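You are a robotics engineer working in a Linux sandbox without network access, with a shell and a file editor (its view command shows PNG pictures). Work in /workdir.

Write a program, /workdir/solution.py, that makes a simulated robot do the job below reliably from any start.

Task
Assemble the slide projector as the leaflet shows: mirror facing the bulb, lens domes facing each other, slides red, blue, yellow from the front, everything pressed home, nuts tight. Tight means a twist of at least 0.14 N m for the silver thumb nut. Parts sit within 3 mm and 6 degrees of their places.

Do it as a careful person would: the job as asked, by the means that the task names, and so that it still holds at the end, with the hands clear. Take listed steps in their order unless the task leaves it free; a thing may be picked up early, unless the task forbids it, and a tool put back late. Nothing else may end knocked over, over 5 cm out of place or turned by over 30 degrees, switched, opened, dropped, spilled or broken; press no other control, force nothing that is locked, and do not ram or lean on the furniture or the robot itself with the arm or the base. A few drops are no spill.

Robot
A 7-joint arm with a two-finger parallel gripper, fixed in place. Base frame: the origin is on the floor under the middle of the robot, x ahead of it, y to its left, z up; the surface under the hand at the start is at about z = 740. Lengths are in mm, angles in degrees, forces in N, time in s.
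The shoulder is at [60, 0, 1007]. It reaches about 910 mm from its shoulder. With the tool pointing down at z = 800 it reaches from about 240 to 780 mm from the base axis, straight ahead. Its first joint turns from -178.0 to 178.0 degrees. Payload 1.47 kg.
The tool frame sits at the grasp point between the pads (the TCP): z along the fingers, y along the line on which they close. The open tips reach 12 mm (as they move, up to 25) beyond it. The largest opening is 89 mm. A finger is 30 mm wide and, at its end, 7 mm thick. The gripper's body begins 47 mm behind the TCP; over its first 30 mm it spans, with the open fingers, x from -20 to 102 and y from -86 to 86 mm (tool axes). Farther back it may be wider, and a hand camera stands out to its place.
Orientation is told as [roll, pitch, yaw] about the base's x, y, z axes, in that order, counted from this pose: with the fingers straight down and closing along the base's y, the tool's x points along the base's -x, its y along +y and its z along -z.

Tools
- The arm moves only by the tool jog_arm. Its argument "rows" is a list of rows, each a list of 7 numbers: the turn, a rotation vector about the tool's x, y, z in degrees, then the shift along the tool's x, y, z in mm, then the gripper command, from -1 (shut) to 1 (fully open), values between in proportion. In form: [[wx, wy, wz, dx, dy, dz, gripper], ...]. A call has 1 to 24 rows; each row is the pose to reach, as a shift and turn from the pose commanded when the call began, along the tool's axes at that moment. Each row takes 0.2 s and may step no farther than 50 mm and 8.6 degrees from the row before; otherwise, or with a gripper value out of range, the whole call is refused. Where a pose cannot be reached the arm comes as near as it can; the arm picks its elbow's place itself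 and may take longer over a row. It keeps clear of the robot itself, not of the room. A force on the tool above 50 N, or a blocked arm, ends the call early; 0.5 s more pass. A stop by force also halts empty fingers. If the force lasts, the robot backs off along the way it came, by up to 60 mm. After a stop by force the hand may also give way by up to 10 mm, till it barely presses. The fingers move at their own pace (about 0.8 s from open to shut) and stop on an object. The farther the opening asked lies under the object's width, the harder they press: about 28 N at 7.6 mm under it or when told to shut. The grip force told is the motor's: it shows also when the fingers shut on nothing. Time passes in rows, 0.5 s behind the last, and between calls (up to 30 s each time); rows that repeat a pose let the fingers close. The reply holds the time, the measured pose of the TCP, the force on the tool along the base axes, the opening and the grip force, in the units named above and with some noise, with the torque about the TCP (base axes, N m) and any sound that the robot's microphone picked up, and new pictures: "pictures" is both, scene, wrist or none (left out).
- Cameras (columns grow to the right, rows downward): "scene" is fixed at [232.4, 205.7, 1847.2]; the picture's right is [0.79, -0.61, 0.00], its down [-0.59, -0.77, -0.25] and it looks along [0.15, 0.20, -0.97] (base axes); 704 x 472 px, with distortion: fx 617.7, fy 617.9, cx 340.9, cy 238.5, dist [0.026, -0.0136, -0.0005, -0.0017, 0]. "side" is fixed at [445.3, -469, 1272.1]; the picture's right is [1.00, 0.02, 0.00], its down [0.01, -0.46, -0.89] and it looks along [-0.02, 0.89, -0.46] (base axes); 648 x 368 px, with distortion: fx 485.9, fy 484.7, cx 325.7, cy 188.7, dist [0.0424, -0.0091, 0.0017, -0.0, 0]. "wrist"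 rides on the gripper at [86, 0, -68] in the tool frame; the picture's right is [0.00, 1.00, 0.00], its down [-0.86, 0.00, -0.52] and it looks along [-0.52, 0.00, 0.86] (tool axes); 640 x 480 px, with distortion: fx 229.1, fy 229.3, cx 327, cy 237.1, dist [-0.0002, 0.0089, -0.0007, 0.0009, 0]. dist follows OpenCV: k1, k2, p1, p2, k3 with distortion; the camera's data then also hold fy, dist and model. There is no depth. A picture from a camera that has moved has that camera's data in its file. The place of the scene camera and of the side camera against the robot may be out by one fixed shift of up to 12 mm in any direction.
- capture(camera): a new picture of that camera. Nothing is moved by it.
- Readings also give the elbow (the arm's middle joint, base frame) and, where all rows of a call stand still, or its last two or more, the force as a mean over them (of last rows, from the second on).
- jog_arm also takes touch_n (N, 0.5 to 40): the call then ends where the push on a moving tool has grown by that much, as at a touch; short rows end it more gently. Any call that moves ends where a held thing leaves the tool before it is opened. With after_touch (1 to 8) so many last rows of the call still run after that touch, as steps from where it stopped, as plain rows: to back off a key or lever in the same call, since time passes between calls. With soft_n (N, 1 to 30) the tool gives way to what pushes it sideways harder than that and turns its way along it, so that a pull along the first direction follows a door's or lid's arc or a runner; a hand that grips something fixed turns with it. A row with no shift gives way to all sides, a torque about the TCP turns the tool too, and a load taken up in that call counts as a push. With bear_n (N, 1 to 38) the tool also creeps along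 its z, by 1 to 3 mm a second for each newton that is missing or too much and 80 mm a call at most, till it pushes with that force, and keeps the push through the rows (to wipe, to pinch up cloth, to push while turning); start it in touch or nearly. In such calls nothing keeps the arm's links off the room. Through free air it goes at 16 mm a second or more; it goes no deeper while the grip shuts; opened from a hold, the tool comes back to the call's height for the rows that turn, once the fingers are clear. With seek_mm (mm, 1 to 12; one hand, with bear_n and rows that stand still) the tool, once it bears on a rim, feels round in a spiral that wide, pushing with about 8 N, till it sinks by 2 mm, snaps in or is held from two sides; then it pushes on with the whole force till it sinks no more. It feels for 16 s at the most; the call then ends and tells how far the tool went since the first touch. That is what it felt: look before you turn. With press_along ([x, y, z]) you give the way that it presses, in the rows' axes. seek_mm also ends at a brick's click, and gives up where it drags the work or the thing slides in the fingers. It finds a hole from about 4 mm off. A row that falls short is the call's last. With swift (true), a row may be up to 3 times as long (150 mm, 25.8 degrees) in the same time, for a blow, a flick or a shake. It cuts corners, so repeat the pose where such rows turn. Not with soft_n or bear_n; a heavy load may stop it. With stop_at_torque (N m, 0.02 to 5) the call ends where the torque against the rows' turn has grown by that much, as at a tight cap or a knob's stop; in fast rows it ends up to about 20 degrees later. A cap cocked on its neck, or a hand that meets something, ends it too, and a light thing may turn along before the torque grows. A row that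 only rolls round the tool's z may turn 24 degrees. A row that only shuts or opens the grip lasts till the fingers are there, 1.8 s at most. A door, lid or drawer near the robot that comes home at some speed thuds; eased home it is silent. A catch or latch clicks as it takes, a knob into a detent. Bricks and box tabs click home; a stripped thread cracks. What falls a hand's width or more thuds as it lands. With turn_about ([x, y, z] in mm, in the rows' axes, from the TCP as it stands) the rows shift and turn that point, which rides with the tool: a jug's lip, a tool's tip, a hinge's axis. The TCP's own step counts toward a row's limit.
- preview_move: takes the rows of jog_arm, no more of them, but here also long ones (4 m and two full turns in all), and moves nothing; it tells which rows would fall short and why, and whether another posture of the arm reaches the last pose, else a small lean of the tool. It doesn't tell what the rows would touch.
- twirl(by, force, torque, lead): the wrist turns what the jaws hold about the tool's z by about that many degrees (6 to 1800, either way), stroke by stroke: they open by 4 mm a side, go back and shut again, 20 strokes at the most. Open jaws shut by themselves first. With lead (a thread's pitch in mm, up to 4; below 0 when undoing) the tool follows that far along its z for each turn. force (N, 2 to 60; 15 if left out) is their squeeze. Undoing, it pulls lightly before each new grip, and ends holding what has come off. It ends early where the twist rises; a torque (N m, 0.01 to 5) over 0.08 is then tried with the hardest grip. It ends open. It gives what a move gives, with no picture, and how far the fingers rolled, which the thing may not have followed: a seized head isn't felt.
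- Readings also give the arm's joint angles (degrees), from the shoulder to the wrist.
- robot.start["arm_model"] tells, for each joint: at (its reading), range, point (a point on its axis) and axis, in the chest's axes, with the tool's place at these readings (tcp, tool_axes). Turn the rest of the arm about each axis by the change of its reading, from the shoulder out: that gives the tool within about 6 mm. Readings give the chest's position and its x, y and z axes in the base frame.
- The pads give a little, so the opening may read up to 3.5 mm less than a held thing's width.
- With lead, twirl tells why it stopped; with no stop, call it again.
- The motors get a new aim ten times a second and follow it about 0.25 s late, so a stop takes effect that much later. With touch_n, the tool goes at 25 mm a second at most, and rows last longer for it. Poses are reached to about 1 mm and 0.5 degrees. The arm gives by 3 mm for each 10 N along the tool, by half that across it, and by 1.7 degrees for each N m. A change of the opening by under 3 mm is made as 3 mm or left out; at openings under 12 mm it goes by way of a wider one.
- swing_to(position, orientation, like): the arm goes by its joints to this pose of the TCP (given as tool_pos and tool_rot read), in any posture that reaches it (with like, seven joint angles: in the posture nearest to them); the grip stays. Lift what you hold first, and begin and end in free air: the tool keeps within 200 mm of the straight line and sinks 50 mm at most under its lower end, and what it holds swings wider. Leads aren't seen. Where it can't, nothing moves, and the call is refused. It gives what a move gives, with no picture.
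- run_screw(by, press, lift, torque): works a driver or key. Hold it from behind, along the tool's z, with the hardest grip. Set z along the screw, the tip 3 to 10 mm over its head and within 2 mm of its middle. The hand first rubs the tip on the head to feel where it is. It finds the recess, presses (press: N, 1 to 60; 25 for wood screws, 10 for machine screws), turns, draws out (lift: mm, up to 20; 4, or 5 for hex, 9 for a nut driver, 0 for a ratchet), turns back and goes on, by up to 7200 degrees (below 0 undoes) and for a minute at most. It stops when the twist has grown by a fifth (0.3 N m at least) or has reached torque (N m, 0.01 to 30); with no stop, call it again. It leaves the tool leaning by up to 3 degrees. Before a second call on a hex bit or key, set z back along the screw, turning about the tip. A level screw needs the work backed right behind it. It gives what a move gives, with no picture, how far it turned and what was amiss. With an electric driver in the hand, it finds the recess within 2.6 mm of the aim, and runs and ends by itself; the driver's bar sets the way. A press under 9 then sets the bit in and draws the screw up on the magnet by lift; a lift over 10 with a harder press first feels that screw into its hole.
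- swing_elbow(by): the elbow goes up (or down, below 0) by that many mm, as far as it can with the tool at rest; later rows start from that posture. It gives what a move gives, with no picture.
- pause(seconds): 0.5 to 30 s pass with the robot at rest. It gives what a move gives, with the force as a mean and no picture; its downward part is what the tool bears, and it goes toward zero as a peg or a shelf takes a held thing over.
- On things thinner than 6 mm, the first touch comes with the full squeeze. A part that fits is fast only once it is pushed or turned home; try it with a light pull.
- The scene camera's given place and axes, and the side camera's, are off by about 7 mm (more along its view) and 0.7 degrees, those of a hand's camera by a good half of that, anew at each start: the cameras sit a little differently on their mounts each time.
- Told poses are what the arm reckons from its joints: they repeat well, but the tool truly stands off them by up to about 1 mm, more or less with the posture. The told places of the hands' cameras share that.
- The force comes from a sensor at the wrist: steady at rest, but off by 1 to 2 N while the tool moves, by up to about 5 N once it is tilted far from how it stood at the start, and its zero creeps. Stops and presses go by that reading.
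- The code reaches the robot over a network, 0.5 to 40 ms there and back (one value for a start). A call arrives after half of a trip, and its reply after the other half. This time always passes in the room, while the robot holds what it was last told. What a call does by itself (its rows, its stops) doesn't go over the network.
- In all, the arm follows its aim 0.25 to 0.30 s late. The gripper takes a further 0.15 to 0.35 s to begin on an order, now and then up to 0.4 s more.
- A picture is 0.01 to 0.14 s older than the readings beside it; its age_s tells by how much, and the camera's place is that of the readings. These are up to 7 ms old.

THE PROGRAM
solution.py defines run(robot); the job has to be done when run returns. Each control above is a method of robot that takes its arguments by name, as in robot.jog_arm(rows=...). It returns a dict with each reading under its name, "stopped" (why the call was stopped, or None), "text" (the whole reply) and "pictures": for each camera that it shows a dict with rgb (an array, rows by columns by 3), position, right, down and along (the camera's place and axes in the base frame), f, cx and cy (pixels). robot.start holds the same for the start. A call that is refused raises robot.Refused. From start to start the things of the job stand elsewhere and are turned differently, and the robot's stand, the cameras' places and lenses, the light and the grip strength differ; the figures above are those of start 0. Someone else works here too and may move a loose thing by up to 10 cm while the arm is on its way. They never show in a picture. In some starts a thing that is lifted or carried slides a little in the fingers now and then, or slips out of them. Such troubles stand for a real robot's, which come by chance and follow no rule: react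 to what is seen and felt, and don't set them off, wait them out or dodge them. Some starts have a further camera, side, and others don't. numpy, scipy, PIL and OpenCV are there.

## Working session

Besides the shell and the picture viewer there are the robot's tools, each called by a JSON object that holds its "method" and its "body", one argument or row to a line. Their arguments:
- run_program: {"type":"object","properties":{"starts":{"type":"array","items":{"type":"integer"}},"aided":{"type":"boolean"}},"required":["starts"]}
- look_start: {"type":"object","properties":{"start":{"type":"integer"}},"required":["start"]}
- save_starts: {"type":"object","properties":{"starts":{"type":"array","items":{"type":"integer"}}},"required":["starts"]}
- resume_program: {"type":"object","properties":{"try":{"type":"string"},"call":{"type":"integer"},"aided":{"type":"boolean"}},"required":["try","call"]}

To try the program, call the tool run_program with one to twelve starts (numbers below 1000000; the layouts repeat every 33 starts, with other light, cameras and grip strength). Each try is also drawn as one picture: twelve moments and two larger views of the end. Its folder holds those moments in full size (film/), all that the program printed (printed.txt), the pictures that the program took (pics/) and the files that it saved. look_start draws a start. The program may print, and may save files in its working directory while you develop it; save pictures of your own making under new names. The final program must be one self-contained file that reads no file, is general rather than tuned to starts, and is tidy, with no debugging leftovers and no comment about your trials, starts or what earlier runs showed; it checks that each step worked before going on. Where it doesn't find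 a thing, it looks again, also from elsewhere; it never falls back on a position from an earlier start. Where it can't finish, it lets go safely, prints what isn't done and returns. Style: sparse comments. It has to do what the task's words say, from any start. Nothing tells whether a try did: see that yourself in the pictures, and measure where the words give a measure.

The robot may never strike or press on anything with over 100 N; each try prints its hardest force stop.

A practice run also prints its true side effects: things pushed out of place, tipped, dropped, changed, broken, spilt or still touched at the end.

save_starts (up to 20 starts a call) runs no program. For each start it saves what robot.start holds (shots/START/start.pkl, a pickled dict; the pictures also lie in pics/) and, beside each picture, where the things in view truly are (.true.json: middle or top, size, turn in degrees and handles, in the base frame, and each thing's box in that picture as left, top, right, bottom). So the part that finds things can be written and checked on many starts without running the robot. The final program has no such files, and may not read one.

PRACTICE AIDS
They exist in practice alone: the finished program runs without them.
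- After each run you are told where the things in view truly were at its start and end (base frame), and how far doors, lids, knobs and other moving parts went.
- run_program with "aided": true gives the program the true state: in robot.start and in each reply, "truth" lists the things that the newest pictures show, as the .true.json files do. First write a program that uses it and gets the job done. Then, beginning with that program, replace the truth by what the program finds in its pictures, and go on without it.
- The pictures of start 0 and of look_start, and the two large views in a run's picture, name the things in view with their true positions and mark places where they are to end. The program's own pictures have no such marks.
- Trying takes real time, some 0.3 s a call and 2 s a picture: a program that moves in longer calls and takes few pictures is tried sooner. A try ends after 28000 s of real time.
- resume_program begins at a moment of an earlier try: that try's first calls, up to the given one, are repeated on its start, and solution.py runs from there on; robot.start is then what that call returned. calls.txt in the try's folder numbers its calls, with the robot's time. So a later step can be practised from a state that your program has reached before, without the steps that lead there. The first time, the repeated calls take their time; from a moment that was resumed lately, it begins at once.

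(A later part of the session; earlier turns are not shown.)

View /tmp/m.png

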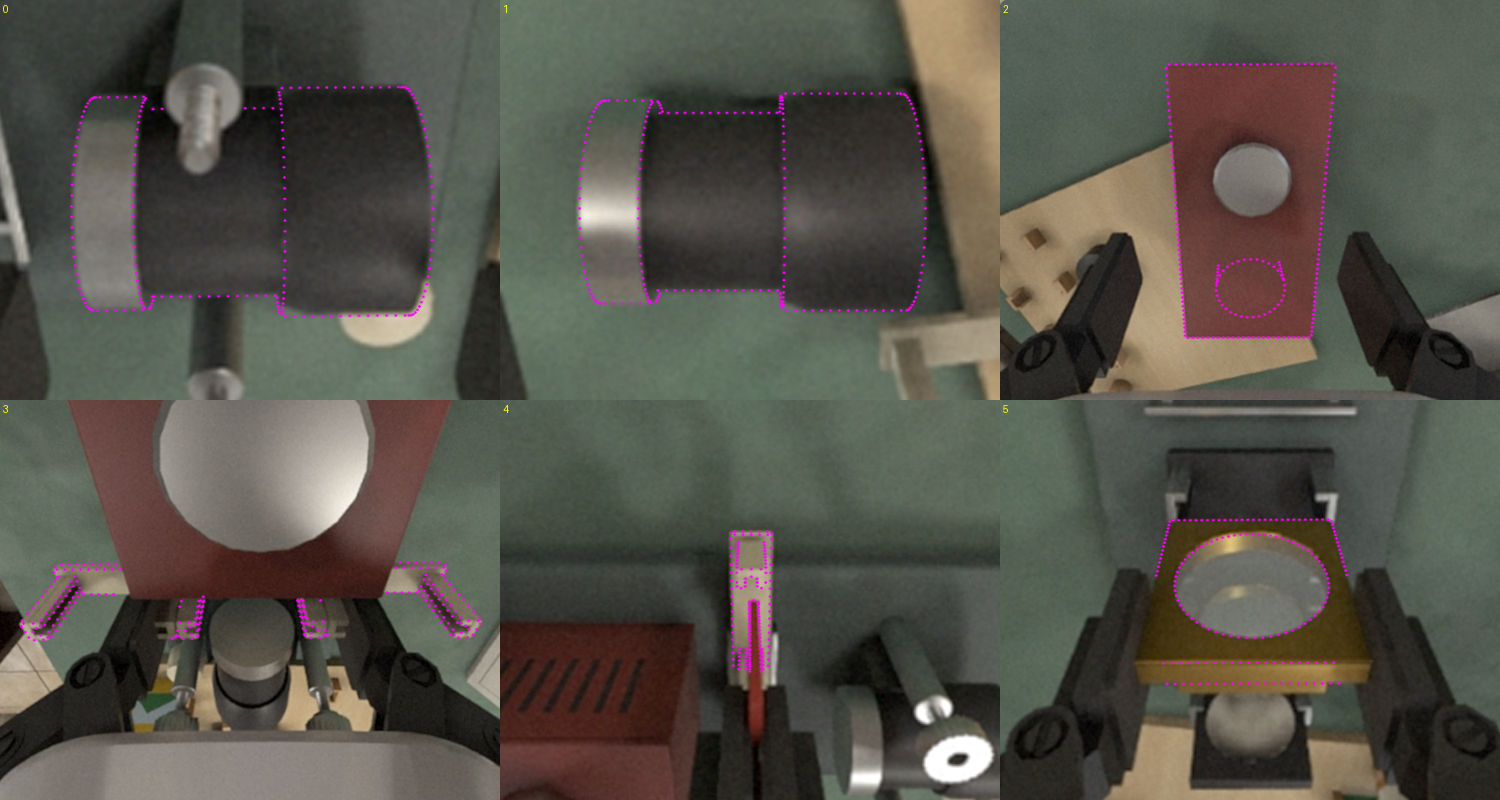

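```bash
cd /workdir; wc -l src/*.py dev/*.py; cat src/a_geom.py src/b_models.py
```

```text
  258 src/a_geom.py
  125 src/b_models.py
  209 src/c_view.py
  313 src/d_sight.py
  135 src/e_arm.py
  196 src/f_plan.py
   29 src/g_steps.py
  151 src/h_job.py
   37 dev/ba.py
   33 dev/base.py
    5 dev/build.py
   10 dev/dbg.py
   73 dev/dimfit.py
   15 dev/geo.py
   42 dev/kin.py
   43 dev/lib0.py
   34 dev/m0.py
   55 dev/models_p.py
   12 dev/mont.py
   21 dev/off.py
   31 dev/plantest.py
    7 dev/show.py
   30 dev/t_survey.py
    9 dev/tr.py
   19 dev/view.py
 1892 total
"""Assembles the slide projector.

Every part has a solid model that is fitted to the hand camera's pictures.
Grips are chosen by reach and clearance, and each part is pushed home by feel.
Lengths are in mm, angles in degrees, forces in N.
"""
import itertools
from functools import cached_property, lru_cache

import cv2
import numpy as np
from scipy.spatial import ConvexHull
from scipy.spatial.transform import Rotation

X, Y, Z = np.eye(3)
norm = np.linalg.norm
CUBE = np.array(list(itertools.product((-1, 1), repeat=3)))
TABLE_Z = 740


# ---------------------------------------------------------------- poses

def rot(axis, angle):
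    return cv2.Rodrigues(np.asarray(axis, float) * np.radians(angle))[0]


def rotvec(R):
    return Rotation.from_matrix(R).as_rotvec(degrees=True)


def pose(p=(0, 0, 0), R=None):
    T = np.eye(4)
    T[:3, 3] = p
    if R is not None:
        T[:3, :3] = R
    return T


def twist(change):
    return pose(change[:3], rot(change[3:], 1))


def untwist(T):
    return np.r_[T[:3, 3], rotvec(T[:3, :3])]


def inv(T):
    return pose(-T[:3, :3].T @ T[:3, 3], T[:3, :3].T)


def apply(T, points):
    return np.asarray(points, float) @ T[:3, :3].T + T[:3, 3]


def shifted(T, by):
    return pose(T[:3, 3] + by, T[:3, :3])


def turned(T, R, about):
    return pose(about + R @ (T[:3, 3] - about), R @ T[:3, :3])


def unit(v):
    return v / np.maximum(norm(v, axis=-1, keepdims=True), 1e-9)


def heading(v):
    return np.degrees(np.arctan2(v[1], v[0]))


def wrap(angle):
    return (angle + 180) % 360 - 180


def angle_between(a, b):
    return np.degrees(np.arccos(np.clip(unit(a) @ unit(b), -1, 1)))


def aligning(a, b):
    """The smallest rotation that takes direction a to direction b."""
    return rot(unit(np.cross(a, b)), angle_between(a, b))


def orthonormal(M):
    u, _, v = np.linalg.svd(M)
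    return u @ v


# ---------------------------------------------------------------- solid models

# Colour of a top face, and how much darker and brighter the material may look.
MATERIALS = {
    'table': ((78, 97, 81), 0.45, 1.4),
    'wood': ((165, 143, 106), 0.45, 1.3),
    'rack': ((135, 104, 70), 0.4, 1.25),
    'iron': ((66, 74, 70), 0.25, 1.35),
    'black': ((43, 42, 41), 0.15, 1.7),
    'steel': ((160, 160, 157), 0.5, 1.7),
    'cream': ((180, 170, 141), 0.55, 1.3),
    'brass': ((128, 94, 32), 0.4, 2.0),
    'maroon': ((90, 40, 35), 0.45, 1.4),
    'green': ((47, 108, 70), 0.45, 1.4),
    'red': ((142, 42, 32), 0.45, 1.4),
    'blue': ((48, 74, 130), 0.4, 1.4),
    'yellow': ((175, 138, 36), 0.5, 1.35),
    'paper': ((140, 137, 126), 0.55, 1.5),
    'glass': ((128, 129, 112), 0.55, 1.3),
    'hole': ((46, 35, 22), 0.1, 2.0),
}
MATERIAL = {name: i for i, name in enumerate(MATERIALS)}
COLOURS = np.array([m[0] for m in MATERIALS.values()], float)


def solid(material, x, y, z, axis=-1, edges=True):
    """A box, or the cylinder along `axis` inside it. A lone number is a half size."""
    span = np.array([sorted(s) if np.ndim(s) else (-s, s) for s in (x, y, z)], float)
    return span.mean(1), np.diff(span)[:, 0] / 2, axis, MATERIAL[material], edges


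def rod(material, radius, z, x=0, y=0, edges=True):
    return solid(material, (x - radius, x + radius), (y - radius, y + radius), z, 2, edges)


def spread(half, step):
    n = max(1, int(round(2 * half / step)))
    return ((np.arange(n) + 0.5) / n * 2 - 1) * half


class Shape:
    def __init__(self, solids, step=3.0):
        self.centre, self.half, self.axis, self.material, self.crisp = map(np.array, zip(*solids))
        self.step = step
        self.round = np.flatnonzero(self.axis >= 0)
        self.radial = 1 - np.eye(3)[self.axis[self.round]]
        self.radius = (self.half[self.round] * self.radial).max(1, initial=0)
        low, high = (self.centre - self.half).min(0), (self.centre + self.half).max(0)
        self.middle, self.size = (low + high) / 2, high - low
        self.reach = norm(self.size) / 2

    def depths(self, points):
        """Signed distance of each point from each solid."""
        rel = points[:, None] - self.centre
        q = np.abs(rel) - self.half
        out = norm(np.maximum(q, 0), axis=2) + np.minimum(q.max(2), 0)
        if len(self.round):
            side = norm(rel[:, self.round] * self.radial, axis=2) - self.radius
            end = (q[:, self.round] * (1 - self.radial)).sum(2)
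            out[:, self.round] = (np.hypot(np.maximum(side, 0), np.maximum(end, 0))
                                  + np.minimum(np.maximum(side, end), 0))
        return out

    def cast(self, origin, rays):
        """Where rays from one origin first hit: ray parameter, material and normal."""
        rel = origin - self.centre
        slope = 1 / np.where(np.abs(rays) < 1e-9, 1e-9, rays)
        near, far = 0, np.inf
        for k in range(3):
            mid = -slope[:, k, None] * rel[:, k]
            half = np.abs(slope[:, k, None]) * self.half[:, k]
            near, far = np.maximum(near, mid - half), np.minimum(far, mid + half)
        if len(self.round):
            flat = rel[self.round] * self.radial
            a, b = rays ** 2 @ self.radial.T + 1e-12, rays @ flat.T
            disc = b * b - a * ((flat ** 2).sum(1) - self.radius ** 2)
            root = np.where(disc > 0, np.sqrt(np.abs(disc)), -np.inf)
            near[:, self.round] = np.maximum(near[:, self.round], (-b - root) / a)
            far[:, self.round] = np.minimum(far[:, self.round], (root - b) / a)
        near[near >= far] = np.inf
        i = near.argmin(1)
        t = near[np.arange(len(rays)), i]
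        local = (rel[i] + np.minimum(t, 1e3)[:, None] * rays) / self.half[i]
        face = np.eye(3)[np.abs(local).argmax(1)]
        mantle = (self.axis[i] >= 0) & (np.abs(local[np.arange(len(i)), self.axis[i]]) < 0.999)
        face[mantle] = 1 - np.eye(3)[self.axis[i][mantle]]
        return t, self.material[i], unit(face * local)

    def rim(self, i, step):
        n = max(8, int(2 * np.pi * self.half[i, self.axis[i] - 1] / step))
        angles = np.arange(n) * 2 * np.pi / n
        return np.roll(np.c_[0 * angles, np.cos(angles), np.sin(angles)], self.axis[i], 1)

    @cached_property
    def creases(self):
        """Points on the outer edges: place, tangent, outward direction and solid."""
        rows = []
        for i in np.flatnonzero(self.crisp):
            c, h, axes = self.centre[i], self.half[i], np.eye(3)
            if self.axis[i] >= 0:
                for end, out in itertools.product((-1, 1), self.rim(i, self.step)):
                    along = end * axes[self.axis[i]]
                    rows.append((c + h * (along + out), along, out, i))
                continue
            for k, s, t in itertools.product(range(3), (-1, 1), (-1, 1)):
                a, b = s * axes[k - 1], t * axes[k - 2]
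                if h[k] > 0.5:
                    rows += [(c + h * (a + b) + u * axes[k], a, b, i)
                             for u in spread(h[k], max(self.step, h[k] / 25))]
        P, A, B, owner = map(np.array, zip(*rows))
        keep = np.ones(len(P), bool)
        for s, t in ((1, 1), (1, -1), (-1, 1)):
            keep &= self.depths(P + 0.02 * (s * A + t * B)).min(1) > 0
        return P[keep], np.cross(A, B)[keep], (A + B)[keep], owner[keep]

    def edges(self, eye):
        """The creases, and the cylinders' outlines as seen from `eye`."""
        rows = [self.creases]
        for i, radial, r in zip(self.round, self.radial, self.radius):
            to_eye = (eye - self.centre[i]) * radial
            along = 1 - radial
            length = self.half[i] @ along
            if self.crisp[i] and length > 1 and norm(to_eye) > r:
                u = spread(length, self.step)[:, None]
                for side in (-1, 1):
                    out = rot(along, side * np.degrees(np.arccos(r / norm(to_eye)))) @ unit(to_eye)
                    rows.append((self.centre[i] + r * out + u * along, along + 0 * u, out + 0 * u,
                                 np.full(len(u), i)))
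        return [np.concatenate(column) for column in zip(*rows)]

    @cached_property
    def patches(self):
        """Points spread over what shows from outside: place, normal and material."""
        rng, rows = np.random.default_rng(0), []
        for direction in unit(rng.normal(size=(120, 3))):
            eye = self.middle + 6 * self.reach * direction
            rays = self.middle + rng.uniform(-0.5, 0.5, (12, 3)) * self.size - eye
            t, material, normal = self.cast(eye, rays)
            hit = np.isfinite(t)
            rows.append((eye + t[hit, None] * rays[hit], normal[hit], material[hit]))
        columns = [np.concatenate(column) for column in zip(*rows)]
        order = rng.permutation(len(columns[0]))
        return [column[order] for column in columns]

    @cached_property
    def skin(self):
        """Points all over the outer surface, for clearance checks."""
        step, rows = max(3.0, self.step), []
        for i, (c, h) in enumerate(zip(self.centre, self.half)):
            ticks = [np.linspace(-s, s, int(2 * s / step) + 2) for s in h]
            for k in range(3) if self.axis[i] < 0 else [self.axis[i]]:
                grid = np.meshgrid(*[t[[0, -1]] if j == k else t for j, t in enumerate(ticks)])
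                rows.append(c + np.stack(grid, -1).reshape(-1, 3))
            if self.axis[i] >= 0:
                along = np.eye(3)[self.axis[i]]
                rows += [c + h * self.rim(i, step) + u * along for u in ticks[self.axis[i]]]
        points = np.concatenate(rows)
        depth = np.concatenate([self.depths(p).min(1) for p in np.array_split(points, 20)])
        return points[np.abs(depth) < 0.01]

    @cached_property
    def corners(self):
        return self.skin[ConvexHull(self.skin).vertices]

    @cached_property
    def main(self):
        """The material that shows most."""
        return np.bincount(self.patches[2][self.patches[2] != MATERIAL['glass']]).argmax()


def capped(make, z):
    """A dark upright solid with a bright top."""
    return [make('iron', (z[0], z[1] - 0.6)), make('steel', (z[1] - 0.6, z[1]))]


def channels(material, x, y, gap, span, z):
    """Two upright U profiles around (x, y) that take a plate 2 * gap thick and 2 * span wide."""
    solids = []
    for side in (-1, 1):
        end = y + side * span
        solids.append(solid(material, (x - gap - 2.85, x + gap + 2.85), (end, end + side * 2.85), z))
        solids += [solid(material, (x + s * gap, x + s * (gap + 2.85)), (end - side * 4.3, end), z)
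                   for s in (-1, 1)]
    return solids


MIRROR_X, REAR_LENS_X, FILTER_X, FRONT_LENS_X = -139, -69, -41, -13
SOCKET_X, GATE_X, STUD_X, STUD_Y, PIN_X, PIN_Y = -104, 28, 93.9, 37, 140, -49
PLATE_RACKS = [(x, -85, 9) for x in (-95, -45, 5, 55)]
SLIDE_RACKS = [(x, -90, 9) for x in (-100, -60, -20)]
STRAP_RACK = (0, -10, 17)
SLIDE_PITCH = 58
BOARD = solid('wood', 124.7, 134.7, (0, 9))


def bed_shape():
    solids = [solid('iron', 159.6, 67.8, (0, 18)), solid('black', (-151, -0.8), 35.5, (18, 23)),
              rod('cream', 11.4, (23, 39), SOCKET_X), rod('hole', 6.6, (39, 39.05), SOCKET_X),
              rod('brass', 6.8, (18, 23.5), PIN_X, PIN_Y), rod('steel', 2.6, (23.5, 34.7), PIN_X, PIN_Y),
              solid('iron', (80, 108), 28, (18, 28), edges=False)]
    for x in (MIRROR_X, REAR_LENS_X, FILTER_X, FRONT_LENS_X):
        solids += channels('black', x, 0, 4.4, 28.4, (23, 51.3))
        solids += channels('steel', x, 0, 4.4, 28.4, (51.3, 51.9))
    for s in (-1, 1):
        solids += capped(lambda m, z: solid(m, (GATE_X + s * 8.5, GATE_X + s * 11.3), 39.7, z), (18, 30.8))
        solids += capped(lambda m, z: solid(m, (GATE_X - 8.5, GATE_X + 8.5), (s * 30.7, s * 33.5), z), (18, 25.3))
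        solids += capped(lambda m, z: rod(m, 6.4, z, STUD_X, s * STUD_Y), (18, 77.2))
        solids.append(rod('steel', 2.9, (77.2, 95.8), STUD_X, s * STUD_Y))
        solids += [solid('iron', (80, 108), (s * y, s * 28), (y + 21, y + 28), edges=False) for y in (7, 14, 21, 27)]
    return Shape(solids)


def optics_board_shape():
    solids = [BOARD, rod('rack', 11.4, (9, 22.5), 102, -85)]
    for x, y, _ in PLATE_RACKS:
        solids += channels('rack', x, y, 5, 29, (9, 23))
    return Shape(solids, 4)


def slides_board_shape():
    solids = [BOARD, solid('rack', (15.5, 44.5), (76, 104), (9, 18), edges=False)]
    solids += channels('rack', -95, 45, 9, 31, (9, 20))
    solids += [solid('rack', 19.8, (y - 3.8, y + 3.8), (9, 17)) for y in (-30, 10)]
    for x, y, _ in SLIDE_RACKS:
        solids += channels('rack', x, y, 2, 25.8, (9, 22.5))
    return Shape(solids, 4)


def leaflet_shape():
    sheet = [solid('paper', (0.577 * z, 0.577 * z + 7), 210, (z, z + 11), edges=False) for z in range(2, 270, 11)]
    return Shape([solid('paper', (0, 190), 210, (0, 2))] + sheet, 8)


def plate_shape(material, faces, dome=()):
    """A framed glass standing on the origin; its mirror side or dome looks along +x."""
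    solids = [solid(material, 3.8, 27.8, (0, 59.8))]
    solids += [solid('glass', (s * 3.8, s * 3.85), 22, (8.4, 52.4), 0) for s in faces]
    solids += [solid('glass', (x - 2, x), r, (30 - r, 30 + r), 0, edges=False) for x, r in dome]
    return Shape(solids, 2)


def slide_shape(material):
    windows = [solid('glass', (s * 1.4, s * 1.45), 17, (13, 37), edges=False) for s in (-1, 1)]
    return Shape([solid(material, 1.4, 24.8, (0, 50))] + windows, 2)


def carrier_shape():
    solids = [solid('cream', 7.9, 29.7, (0, 13.5)), solid('cream', 7.9, 88.8, (13.5, 17))]
    for y in (-SLIDE_PITCH, 0, SLIDE_PITCH):
        solids += channels('cream', 0, y, 2.1, 25.5, (17, 43))
    return Shape(solids)


SHAPES = {
    'bed': bed_shape(),
    'board': Shape([BOARD], 4),
    'optics board': optics_board_shape(),
    'slides board': slides_board_shape(),
    'leaflet': leaflet_shape(),
    'hem': Shape([solid('paper', (0, 30), 210, (0, 2))], 8),
    'bulb': Shape([rod('brass', 6, (0, 11.5)), rod('brass', 9, (11.5, 17.5)), rod('cream', 11.6, (17.5, 46.5)),
                   rod('blue', 11.6, (46.5, 53)), rod('blue', 7, (53, 57), edges=False)], 1.5),
    'knob': Shape([rod('cream', 13.2, (0, 17.4))], 1.5),
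    'mirror': plate_shape('black', (1,)),
    'lens': plate_shape('brass', (-1, 1), ((5.85, 19), (7.85, 14), (9.85, 7))),
    'filter': plate_shape('green', (-1, 1)),
    'house': Shape([solid('maroon', 77, 38.1, (0, 76.6)), rod('maroon', 16.9, (76.6, 93.5), -28),
                    rod('steel', 16.9, (93.5, 94.6), -28)]),
    'cowl': Shape([rod('black', 20.4, (0, 16)), rod('black', 12, (16, 20), edges=False)], 1.5),
    'barrel': Shape([rod('steel', 23.4, (-34, -22.4)), rod('black', 20.7, (-22.4, 6.3)),
                     rod('black', 25.1, (6.3, 34))], 2),
    'strap': Shape([solid('brass', 10.9, 45.9, (0, 7.9))]
                   + [rod('hole', 3.6, z, 0, y) for y in (-STUD_Y, STUD_Y) for z in ((7.9, 7.95), (-0.05, 0))], 1.5),
    'nut': Shape([rod('steel', 10.6, (0, 12)), rod('hole', 3.2, (12, 12.05)), rod('hole', 3.2, (-0.05, 0))], 1.2),
    'carrier': carrier_shape(),
    'red slide': slide_shape('red'),
    'blue slide': slide_shape('blue'),
    'yellow slide': slide_shape('yellow'),
}
BOARDS = ('optics board', 'slides board')
FIXTURES = BOARDS + ('board', 'bed', 'leaflet', 'hem')
ROUND = ('bulb', 'knob', 'cowl', 'barrel', 'nut 1', 'nut 2')
SLIDES = ('red slide', 'blue slide', 'yellow slide')
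RACKS = {
    'optics board': [(('mirror', 'lens 1', 'lens 2', 'filter'), PLATE_RACKS)],
    'slides board': [(SLIDES, SLIDE_RACKS), (('strap',), [STRAP_RACK])],
}
UPRIGHT, LYING, HALF_TURN = np.eye(3), rot(Y, 90), rot(Z, 180)
ATTITUDES = {'bulb': [UPRIGHT, LYING], 'barrel': [LYING]}


def shape_of(name):
    return SHAPES[name.rstrip(' 12')]
```

```bash
cd /workdir; cat src/c_view.py src/d_sight.py
```

```text
# ---------------------------------------------------------------- pictures

FLAT = (30, 30, 0.2, 0.1, 0.1, 20)
RACKED = (2, 2, 0.3, 1, 1, 2)
LOOSE = (30, 30, 4, 6, 6, 20)


def tip_length(width):
    """How far the finger tips reach beyond the TCP at an opening."""
    return np.sqrt(55 ** 2 - (width / 2 - 9) ** 2) - 30


def finger_solids(width):
    h, tip, solids = width / 2, tip_length(width), []
    for s in (-1, 1):
        solids += [solid('black', 15, (s * h, s * (h + 7)), (tip - 39, tip)),
                   solid('black', 8, (s * (h + 7), s * (h + 13)), (tip - 39, tip - 7)),
                   solid('black', 15, (s * h, s * (h + 17)), (tip - 70, tip - 39)),
                   solid('black', 10, (s * (h + 10), s * (h + 30)), (tip - 70, tip - 48)),
                   solid('black', 10, (s * (h + 10), s * (h + 42)), (tip - 88, tip - 60))]
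    return solids


@lru_cache(None)
def hand_shape(width):
    return Shape(finger_solids(width) + [
        solid('black', 25, 52, (-90, -47)), solid('black', 38, 52, (-190, -90)), solid('black', 55, 55, (-320, -190)),
        solid('black', (-57, -25), 22, (-120, -78)), solid('black', (68, 106), 18, (-92, -50)),
        solid('black', (35, 75), 18, (-125, -76))], 30)


class Body:
    """A shape at a pose. `play` is how far that pose may be off along and about the axes of `frame`."""

    def __init__(self, name, T, play=FLAT, frame=None, shape=None):
        self.name, self.T, self.play = name, T, np.array(play, float)
        self.shape = shape or shape_of(name)
        self.frame = pose(self.middle) if frame is None else frame
        self.guess, self.change = T, np.zeros(6)

    @property
    def middle(self):
        return apply(self.T, self.shape.middle)

    def nudge(self, change):
        self.change = self.change + change
        self.T = self.frame @ twist(self.change) @ inv(self.frame) @ self.guess


def to_lab(rgb):
    lab = cv2.cvtColor(np.clip(rgb / 255, 0, 1).astype(np.float32).reshape(-1, 1, 3), cv2.COLOR_RGB2Lab)
    return lab.reshape(rgb.shape) * np.float32([1, 1.3, 1.3])


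def sample(image, uv):
    flat = uv.reshape(-1, 2)
    padded = np.zeros((len(flat) // 256 + 1, 256, 2), np.float32)
    padded.reshape(-1, 2)[:len(flat)] = flat
    values = cv2.remap(image, padded, None, cv2.INTER_LINEAR, borderMode=cv2.BORDER_REPLICATE)
    return values.reshape(-1, *image.shape[2:])[:len(flat)].reshape(uv.shape[:-1] + image.shape[2:])


class Camera:
    """What is learnt about a camera: its offset from the told place, and the light it sees."""

    def __init__(self):
        self.offset, self.light = np.eye(4), np.ones(3)


class View:
    def __init__(self, picture, camera, tool=None, width=0):
        self.rgb, self.camera, self.tool, self.width = picture['rgb'], camera, tool, width
        self.picture = picture  # DEV
        axes = np.array([picture['right'], picture['down'], picture['along']]).T
        self.told = pose(picture['position'], orthonormal(axes))
        self.slack = np.eye(4)
        self.focal = np.array([picture['f'], picture.get('fy', picture['f'])])
        self.centre = np.array([picture['cx'], picture['cy']])
        self.dist = np.array(picture.get('dist', np.zeros(5)), float)

    @property
    def T(self):
        return self.told @ self.camera.offset @ self.slack

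    @property
    def eye(self):
        return self.T[:3, 3]

    @cached_property
    def lab(self):
        return cv2.GaussianBlur(to_lab(self.rgb), (0, 0), 0.6)

    def project(self, points):
        local = apply(inv(self.T), points)
        depth = np.maximum(local[..., 2], 1)
        x, y = np.clip(local[..., 0] / depth, -3, 3), np.clip(local[..., 1] / depth, -3, 3)
        k1, k2, p1, p2 = self.dist[:4]
        r2 = x * x + y * y
        scale = 1 + r2 * (k1 + r2 * k2) + 2 * (p1 * y + p2 * x)
        return np.stack([x * scale + p2 * r2, y * scale + p1 * r2], -1) * self.focal + self.centre, depth

    def rays(self, uv):
        flat = ((np.asarray(uv, float) - self.centre) / self.focal).reshape(-1, 1, 2)
        xy = cv2.undistortPoints(flat, np.eye(3), self.dist)[:, 0]
        return np.c_[xy, np.ones(len(xy))] @ self.T[:3, :3].T

    def on_plane(self, uv, z):
        rays = self.rays(uv)
        return self.eye + rays * ((z - self.eye[2]) / np.minimum(rays[:, 2], -1e-3))[:, None]

    @cached_property
    def clear(self):
        """1 where the picture is not covered by the hand."""
        h, w = self.rgb.shape[:2]
        mask = np.zeros((h, w), np.uint8)
        if self.tool is not None:
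            for centre, half, *_ in finger_solids(self.width):
                uv = self.project(apply(self.tool, centre + CUBE * half))[0]
                cv2.fillConvexPoly(mask, cv2.convexHull(np.int32(np.round(uv))), 1)
            mask = cv2.dilate(mask, np.ones((7, 7), np.uint8))
            mask[int(0.79 * h):] = 1
        mask[:4] = mask[-4:] = mask[:, :4] = mask[:, -4:] = 1
        return np.float32(1 - mask)

    def shows(self, body):
        return sample(self.clear, self.project(apply(body.T, body.shape.patches[0][:60]))[0]).mean() > 0.25

    def trace(self, targets, bodies, floor=TABLE_Z):
        """Casts rays at the targets: share of the way to the first hit, its material and shade."""
        rays = targets - self.eye
        t = np.where(rays[:, 2] < 0, (floor - 0.5 - self.eye[2]) / np.minimum(rays[:, 2], -1e-6), 1e6)
        material, up = np.full(len(rays), MATERIAL['table']), np.ones(len(rays))
        directions = unit(rays)
        for body in bodies:
            to_body = body.middle - self.eye
            along = directions @ to_body
            near = np.flatnonzero(to_body @ to_body - along * np.abs(along) < body.shape.reach ** 2)
            if len(near):
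                hit, m, normal = body.shape.cast(apply(inv(body.T), self.eye), rays[near] @ body.T[:3, :3])
                first = hit < t[near]
                i = near[first]
                t[i], material[i], up[i] = hit[first], m[first], normal[first] @ body.T[2, :3]
        return t, material, 0.68 + 0.32 * np.clip(up, -0.5, 1)


class Outline:
    """The edges of a body that show in a view, with the colours due on either side."""

    def __init__(self, body, view, others):
        self.body, self.view = body, view
        P, tangent, out, owner = body.shape.edges(apply(inv(body.T), view.eye))
        R, scene = body.T[:3, :3], [body] + [b for b in others if b.name != body.name]
        world = apply(body.T, P)
        uv, depth = view.project(world)
        across = np.cross(tangent @ R.T, unit(world - view.eye))
        keep = np.flatnonzero((sample(view.clear, uv) > 0.99) & (depth > 25) & (norm(across, axis=1) > 0.2))
        keep = keep[view.trace(world[keep] + 0.05 * out[keep] @ R.T, scene, TABLE_Z - 4)[0] > 1 - 1.0 / depth[keep]]
        self.points, self.tangent, self.owner = P[keep], tangent[keep], owner[keep]
        step = unit(across[keep]) * (depth[keep] / view.focal[0])[:, None]
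        self.sides, colours = [], []
        for side in (-1, 1):
            _, material, shade = view.trace(world[keep] + side * 1.2 * step, scene)
            self.sides.append(material)
            colours.append(COLOURS[material] * shade[:, None])
        self.step = step @ R
        self.change = to_lab(colours[1]) - to_lab(colours[0]) if len(keep) else np.zeros((0, 3))

    def locate(self):
        """Image places of the edge points, and the normals there."""
        view, T = self.view, self.body.T
        uv, _ = view.project(apply(T, self.points))
        along = unit(view.project(apply(T, self.points + 0.3 * self.tangent))[0] - uv)
        normal = along[:, ::-1] * (1, -1)
        side = ((view.project(apply(T, self.points + self.step))[0] - uv) * normal).sum(1)
        return uv, normal * np.where(side < 0, -1, 1)[:, None]

    def slopes(self, normal):
        """How the edge points move along their normals with the camera, the body and the view."""
        view, frame = self.view, self.body.frame
        world = apply(self.body.T, self.points)
        local = apply(inv(view.T), world)
        across = normal * view.focal / local[:, 2:]
        by_point = np.c_[across, -(across * local[:, :2]).sum(1) / local[:, 2]]
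        by_camera = -np.c_[by_point, np.radians(np.cross(local, by_point))]
        by_point = by_point @ view.T[:3, :3].T @ frame[:3, :3]
        by_turn = np.radians(np.cross(apply(inv(frame), world) - self.body.change[:3], by_point))
        return np.c_[by_camera, by_point, by_turn, by_camera]

    def measure(self, reach):
        """For each edge point: normal, distance in pixels to the picture's edge, and weight."""
        uv, normal = self.locate()
        offsets = np.arange(-reach - 1.5, reach + 1.6, 0.5)
        line = uv[:, None] + offsets[:, None] * normal[:, None]
        aside = normal[:, None, ::-1] * (1, -1)
        profile = sum(sample(self.view.lab, line + k * aside) for k in (-1, 0, 1)) / 3
        slope = profile[:, 2:] - profile[:, :-2]
        size = norm(slope, axis=2)
        signed = np.einsum('nkc,nc->nk', slope, unit(self.change))
        distinct = (self.sides[0] != self.sides[1]) & (norm(self.change, axis=1) > 8)
        response = np.where(distinct[:, None], size * np.clip(0.4 + signed / (size + 1e-6), 0, 1), 0.7 * size)
        mid, before, after = response[:, 1:-1], response[:, :-2], response[:, 2:]
        peaks = np.sqrt(mid) * ((mid >= before) & (mid > after)) * np.exp(-(offsets[2:-2] / reach) ** 2)
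        n, k = np.arange(len(uv)), peaks.argmax(1)
        curve = np.minimum(before[n, k] + after[n, k] - 2 * mid[n, k], -1e-6)
        miss = offsets[2:-2][k] + np.clip(0.25 * (before[n, k] - after[n, k]) / curve, -0.25, 0.25)
        strength = mid[n, k] * (peaks[n, k] > 0)
        return normal, miss, strength ** 2 / (strength ** 2 + 9)


def fit(bodies, views, scene, reaches=(4, 3, 2, 1.5), calibrate=False):
    """Moves the bodies (and the camera's offset) until their edges lie on those in the pictures."""
    camera, first_view = views[0].camera, 6 + 6 * len(bodies)
    mount = (8, 8, 8, 1, 1, 1) if calibrate else (1e-3,) * 6
    slack = (0.25, 0.25, 0.25, 0.05, 0.05, 0.05) if len(views) > 1 else (1e-3,) * 6
    stiffness = np.concatenate([mount, *[b.play for b in bodies], *[slack] * len(views)]) ** -2.0
    scene = [b for b in scene if b.name not in [a.name for a in bodies]] + bodies
    for round_, reach in enumerate(reaches):
        if round_ % 2 == 0:
            outlines = [(i, k, Outline(body, view, scene))
                        for i, body in enumerate(bodies) for k, view in enumerate(views)]
        state = [untwist(camera.offset) * calibrate, *[b.change for b in bodies],
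                 *[untwist(v.slack) * (len(views) > 1) for v in views]]
        found = []
        for i, k, outline in outlines:
            if len(outline.points) > 3:
                normal, miss, weight = outline.measure(reach)
                columns = np.r_[0:6, 6 + 6 * i:12 + 6 * i, first_view + 6 * k:first_view + 6 * k + 6]
                found.append((columns, outline.slopes(normal), miss, weight))
        step = np.zeros(len(stiffness))
        for scale in (0.6, 0.35, 0.25):
            H, g = np.diag(stiffness), -stiffness * np.concatenate(state)
            for columns, J, miss, weight in found:
                weighted = J.T * weight / (1 + ((miss - J @ step[columns]) / (scale * reach)) ** 2) ** 2
                H[np.ix_(columns, columns)] += weighted @ J
                g[columns] += weighted @ miss
            step = np.linalg.solve(H, g)
        camera.offset = camera.offset @ twist(step[:6] * calibrate)
        for body, change in zip(bodies, step[6:].reshape(-1, 6)):
            body.nudge(change)
        for view, change in zip(views, step[first_view:].reshape(-1, 6)):
            view.slack = view.slack @ twist(change)


def agreement(body, views, scene):
    """The share of a body's edges that the pictures bear out."""
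    hits = total = 0
    for view in views:
        outline = Outline(body, view, scene)
        if len(outline.points) > 3:
            _, miss, weight = outline.measure(2.5)
            due = np.clip(norm(outline.change, axis=1) / 15, 0.2, 1) / norm(body.middle - view.eye)
            hits, total = hits + due @ (weight * np.exp(-(miss / 0.9) ** 2)), total + due.sum()
    return hits / (total + 0.02)


def blur(image, sigma):
    small = cv2.resize(np.float32(image), None, fx=1 / 8, fy=1 / 8, interpolation=cv2.INTER_AREA)
    return cv2.resize(cv2.GaussianBlur(small, (0, 0), sigma / 8), image.shape[1::-1])


def table_points(view):
    """Points of the green table top that show in a view."""
    log = np.log(cv2.blur(view.rgb, (7, 7)) + 12.0)
    green = (log[..., 1] - 0.6 * log[..., 0] - 0.4 * log[..., 2]) * view.clear
    mask = np.uint8(green > np.quantile(green, 0.9) - 0.06)
    _, labels, stats, _ = cv2.connectedComponentsWithStats(cv2.erode(mask, np.ones((9, 9), np.uint8)))
    large = (stats[labels, cv2.CC_STAT_AREA] > 0.2 * stats[1:, cv2.CC_STAT_AREA].max(initial=0)) & (labels > 0)
    points = view.on_plane(np.argwhere(large[::6, ::6])[:, ::-1] * 6, TABLE_Z)
    return points[norm(points[:, :2], axis=1) < 1150]


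class Evidence:
    """For each pixel, how much better a material explains it than the known bodies do."""

    def __init__(self, view, known, table):
        self.view, self.maps = view, {}
        h, w = view.rgb.shape[:2]
        uv = np.mgrid[:h:2, :w:2][::-1].reshape(2, -1).T + 0.5
        ground = view.on_plane(uv, TABLE_Z)
        due = view.trace(ground, known)[1]
        due[(due == MATERIAL['table']) & (inset(table, ground) < -3)] = -1
        self.due = due.reshape(h // 2, w // 2).repeat(2, 0).repeat(2, 1)
        rgb = cv2.GaussianBlur(np.float32(view.rgb), (0, 0), 0.7)
        self.lab = to_lab(rgb / self.light(rgb))
        self.usable = view.clear * cv2.erode(np.uint8((self.due >= 0) & (self.due != MATERIAL['paper'])), None, iterations=2)
        self.base = np.zeros((h, w), np.float32)
        for m in np.unique(due[due >= 0]):
            here = self.due == m
            self.base[here] = self.misfit(m, self.lab[here]) * (1 if m <= MATERIAL['wood'] else 0.4)

    def light(self, rgb):
        """The light on the table and the boards, smoothed over the picture."""
        ratio = np.log((rgb + 3) / (COLOURS[self.due] + 3))
        usable = (self.due >= 0) & (self.due <= MATERIAL['wood']) & (self.view.clear > 0)
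        if usable.sum() < 2000:
            return self.view.camera.light
        samples = ratio[usable][::16]
        tint = samples - samples.mean(1, keepdims=True)
        keys, index, counts = np.unique(np.round(tint[:, ::2] / 0.06), axis=0, return_inverse=True, return_counts=True)
        field = usual = np.median(samples[index == (counts * (norm(keys, axis=1) < 3.5)).argmax()], 0)
        for tolerance in (0.04, 0.035):
            off = cv2.blur(ratio - field, (5, 5))
            agree = usable & (off.std(2) < tolerance) & (np.abs(off.mean(2)) < 0.6)
            field = (blur(ratio * agree[..., None], 36) + 0.01 * usual) / (blur(agree, 36) + 0.01)[..., None]
        self.view.camera.light = np.exp(usual)
        return np.exp(field)

    @staticmethod
    def misfit(material, lab):
        colour, dark, bright = list(MATERIALS.values())[material]
        curve = to_lab(np.geomspace(dark, bright, 12)[:, None] * colour)
        a, b = (np.interp(lab[..., 0], curve[:, 0], curve[:, k]) for k in (1, 2))
        beyond = lab[..., 0] - np.clip(lab[..., 0], curve[0, 0], curve[-1, 0])
        tolerance = 2.5 + 0.13 * np.hypot(a, b)
        error = ((lab[..., 1] - a) ** 2 + (lab[..., 2] - b) ** 2) / tolerance ** 2 + (beyond / 3) ** 2
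        return np.float32(np.minimum(2 * np.log1p(error / 3), 5))

    def __getitem__(self, material):
        if material not in self.maps:
            self.maps[material] = np.clip(self.base - self.misfit(material, self.lab), -2, 3) * self.usable
        return self.maps[material]


def inset(polygon, points):
    """How far points lie inside a convex, counter-clockwise polygon."""
    inward = unit(np.roll(polygon, -1, 0) - polygon)[:, ::-1] * (-1, 1)
    return (points[..., :2] @ inward.T - (polygon * inward).sum(1)).min(-1)


def colour_scores(shape, R, places, evidence, count=60):
    """How well a shape, turned by R, matches the colours at each of the places, and ends where they end."""
    points, normals, materials = shape.patches
    chosen = np.flatnonzero((normals @ R[2] > -0.3) & (materials != MATERIAL['glass']))[:count]
    points, normals, materials = places[:, None] + points[chosen] @ R.T, normals[chosen] @ R.T, materials[chosen]
    halo, outward = footprint(shape, R, count // 2)
    total = weight = spill = rim = 0
    for seen in evidence:
        to_eye = unit(seen.view.eye - places - R @ shape.middle)
        uv, depth = seen.view.project(points)
        facing = np.maximum(to_eye @ normals.T, 0) * sample(seen.usable, uv) * np.minimum(300 / depth, 2) ** 2
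        weight = weight + facing.sum(1)
        for m in np.unique(materials):
            total = total + (sample(seen[m], uv[:, materials == m]) * facing[:, materials == m]).sum(1)
        uv, depth = seen.view.project(places[:, None] + halo)
        facing = (to_eye @ outward.T > -0.05) * sample(seen.usable, uv) * np.minimum(300 / depth, 2) ** 2
        rim = rim + facing.sum(1)
        spill = spill + (np.maximum(sample(seen[shape.main], uv), 0) * facing).sum(1)
    return total / (weight + 0.15 * len(chosen)) - spill / (rim + 0.1 * len(halo))


def footprint(shape, R, count):
    """Points on the ground just around a shape, and the outward directions there."""
    corners = shape.corners @ R.T
    hull = cv2.convexHull(np.float32(corners[:, :2]))[:, 0]
    sides = np.roll(hull, -1, 0) - hull
    ends = np.cumsum(norm(sides, axis=1))
    along = (np.arange(count) + 0.5) / count * ends[-1]
    i = np.searchsorted(ends, along)
    outward = unit(sides[i])[:, ::-1] * (1, -1)
    points = hull[i] + sides[i] - unit(sides[i]) * (ends[i] - along)[:, None] + (3 + 0.04 * shape.reach) * outward
    return np.c_[points, np.full(count, corners[:, 2].min())], np.c_[outward, np.zeros(count)]


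class World:
    """Where the things are, as far as they have been seen."""

    def __init__(self):
        self.bodies, self.table = {}, None

    def __getitem__(self, name):
        return self.bodies[name]

    def put(self, body):
        self.bodies[body.name] = body

    def without(self, *names):
        return [body for body in self.bodies.values() if body.name not in names]

    @property
    def boards(self):
        return [self[name] for name in BOARDS if name in self.bodies]

    def ground(self, points):
        """The height of the table or board under each point."""
        height = np.full(points.shape[:-1], float(TABLE_Z))
        for board in self.boards:
            height[(np.abs(apply(inv(board.T), points)) < board.shape.half[0])[..., :2].all(-1)] = TABLE_Z + 9
        return height

    def on_table(self, points, margin=0):
        """Which points lie over the open table or the boards."""
        inside = inset(self.table, points) > margin
        if 'leaflet' in self.bodies:
            local = apply(inv(self['leaflet'].T), points)
            inside &= (norm(points[:, :2], axis=1) < 1010) & ((local[:, 0] < -8) | (np.abs(local[:, 1]) > 218))
        return inside

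    def resting(self, name, R, place, play=LOOSE):
        """A body turned by R, let down with its middle over the place."""
        shape = shape_of(name)
        T = pose(np.r_[place[:2], 0] - R @ shape.middle, R)
        points = apply(T, shape.skin)
        return Body(name, shifted(T, Z * (self.ground(points) - points[:, 2]).max()), play)

    def leanings(self, body):
        """The body itself, and how it would lie if it has tipped over a board's edge."""
        bodies = [body]
        for board, k in itertools.product(self.boards, (0, 1)):
            local = apply(inv(board.T), body.middle)
            beyond = np.abs(local[:2]) - board.shape.half[0, :2]
            if -6 < beyond[k] < body.shape.reach and beyond[1 - k] < 10:
                hinge = np.cross(Z, board.T[:3, k] * np.sign(local[k]))
                steepest = np.degrees(np.arctan(9 / body.shape.size.max())) * 2
                bodies += [self.resting(body.name, rot(hinge, a) @ body.T[:3, :3], body.middle)
                           for a in (steepest / 2, steepest)]
        return bodies

    def candidates(self, name, evidence, attitudes, around=None, radius=np.inf, count=4):
        """The poses on the table at which the colours match a thing best."""
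        shape = shape_of(name)
        step = float(np.clip(np.sort(shape.size)[1] / 4, 4, 20))
        ticks = [np.arange(low, high, step) for low, high in zip(self.table.min(0), self.table.max(0))]
        grid = np.stack(np.meshgrid(*ticks, [0.0]), -1).reshape(-1, 3)
        grid = grid[self.on_table(grid)]
        if around is not None:
            grid = grid[norm((grid - around)[:, :2], axis=1) < radius]
        grid[:, 2] = TABLE_Z if name in FIXTURES else self.ground(grid)
        materials = np.flatnonzero(np.bincount(shape.patches[2]) > 0.2 * len(shape.patches[2]))
        found = []
        for attitude in attitudes:
            core = shape.patches[0].mean(0)
            lift = Z * (core @ attitude[2] - (shape.skin @ attitude[2]).min())
            hint = sum(sample(cv2.dilate(np.maximum(seen[m], 0), np.ones((5, 5))), seen.view.project(grid + lift)[0])
                       for seen in evidence for m in materials)
            places = grid[np.argsort(-hint)[:int(np.clip(16 * (shape.reach / step) ** 2, 600, 3000))]] + lift
            spins = name not in ROUND or abs(attitude[2, 2]) < 0.9
            turn = min(15, np.degrees(1.5 * step / shape.reach))
            for yaw in np.arange(0, 360, turn) if spins else [0]:
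                R = rot(Z, yaw) @ attitude
                scores = colour_scores(shape, R, places - R @ core, evidence, 30)
                found += [(scores[i], R, places[i], turn * spins) for i in np.argsort(-scores)[:12 if spins else 200]]
        picked, best = [], []
        for _, R, place, turn in sorted(found, key=lambda f: -f[0]):
            if len(best) < 3 * count and all(norm(place - p) > 0.5 * shape.reach or norm(rotvec(R @ Q.T)) > 40
                                             for Q, p in picked):
                picked.append((R, place))
                for share in (0.7, 0.7, 0.35, 0.18):
                    nearby = place + share * step * np.mgrid[-1:2, -1:2, :1].reshape(3, -1).T
                    turns = [rot(Z, a) @ R for a in {-share * turn, 0, share * turn}]
                    scores = np.array([colour_scores(shape, Q, nearby - Q @ core, evidence, 200) for Q in turns])
                    i, k = np.unravel_index(scores.argmax(), scores.shape)
                    R, place = turns[i], nearby[k]
                best.append((scores[i, k], pose(place - R @ core, R)))
        distinct = []
        for _, T in sorted(best, key=lambda b: -b[0]):
            if all(norm(untwist(inv(T) @ other) / (step, step, step, 15, 15, 15)) > 1 for other in distinct):
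                distinct.append(T)
        return distinct[:count]

    def judge(self, bodies, evidence, reaches=(5, 3, 2, 1.5)):
        """Fits rival guesses at one thing and returns the best, with its score."""
        views = [seen.view for seen in evidence]
        for body in bodies:
            showing = [view for view in views if view.shows(body)] or views
            scene = self.without(body.name)
            fit([body], showing, scene, reaches)
            colour = colour_scores(body.shape, body.T[:3, :3], body.T[None, :3, 3], evidence, 200)[0]
            body.scores = colour, agreement(body, showing, scene)
            body.score = body.scores[1] + 0.25 * np.clip(colour, -2, 1.5)
        return max(bodies, key=lambda body: body.score)

    def evidence(self, views, *names):
        return [Evidence(view, self.without(*names), self.table) for view in views]

    def search(self, name, evidence, attitudes, **region):
        poses = self.candidates(name, evidence, attitudes, **region)
        guesses = [self.resting(name, T[:3, :3], apply(T, shape_of(name).middle)) for T in poses]
        return self.judge([body for guess in guesses for body in self.leanings(guess)], evidence)

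    def find_leaflet(self, evidence):
        """Finds the leaflet by its bottom edge; it faces the robot."""
        poses = [T if T[:2, 0] @ T[:2, 3] > 0 else T @ pose(30 * X, HALF_TURN)
                 for T in self.candidates('hem', evidence, [UPRIGHT])]
        return self.judge([Body('leaflet', T) for T in poses], evidence, (8, 6, 4, 3))

    def find_bed(self, evidence, **region):
        poses = self.candidates('bed', evidence, [UPRIGHT], count=5, **region)
        guesses = [Body('bed', T @ pose(R=R)) for T in poses for R in (UPRIGHT, HALF_TURN)]
        return self.judge(guesses, evidence, (10, 6, 4, 3, 2, 1.5))

    def find_boards(self, views):
        """Finds both boards, and tells them apart by what stands in their racks."""
        for name in BOARDS:
            evidence = self.evidence(views, name)
            guesses = [Body(name, T @ pose(R=rot(Z, a)), shape=SHAPES['board'])
                       for T in self.candidates('board', evidence, [UPRIGHT]) for a in (0, 90)]
            self.put(self.judge(guesses, evidence, (12, 8, 5, 3, 2, 1.5)))
        evidence, wobble = self.evidence(views), np.mgrid[-8:9:4, -8:9:8, :1].reshape(3, -1).T

        def stock(board, T):
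            return sum(max(colour_scores(shape_of(name), T[:3, :3], apply(T, rack + wobble), evidence).max()
                           for name in names) for names, racks in RACKS[board] for rack in np.array(racks))

        turns = [[board.T @ pose(R=rot(Z, a)) for a in (0, 90, 180, 270)] for board in self.boards]
        scores = np.array([[[stock(name, T) for T in poses] for name in BOARDS] for poses in turns])
        order = max(((0, 1), (1, 0)), key=lambda o: scores[(0, 1), o].max(1).sum())
        for i, k in enumerate(order):
            self.put(Body(BOARDS[k], turns[i][scores[i, k].argmax()]))
        fit(self.boards, views, self.without(), (12, 8, 5, 3))

    def find_racked(self, evidence):
        """Shares out the racks among the plates, slides and strap that stand in them."""
        for board in self.boards:
            for names, racks in RACKS[board.name]:
                poses = [board.T @ pose(rack) for rack in racks]
                scores = np.array([[colour_scores(shape_of(name), T[:3, :3], T[None, :3, 3], evidence, 200)[0]
                                    for T in poses] for name in names])
                order = max(itertools.permutations(range(len(names))), key=lambda o: scores[range(len(o)), o].sum())
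                for name, k in zip(names, order):
                    self.put(Body(name, poses[k], RACKED))
```

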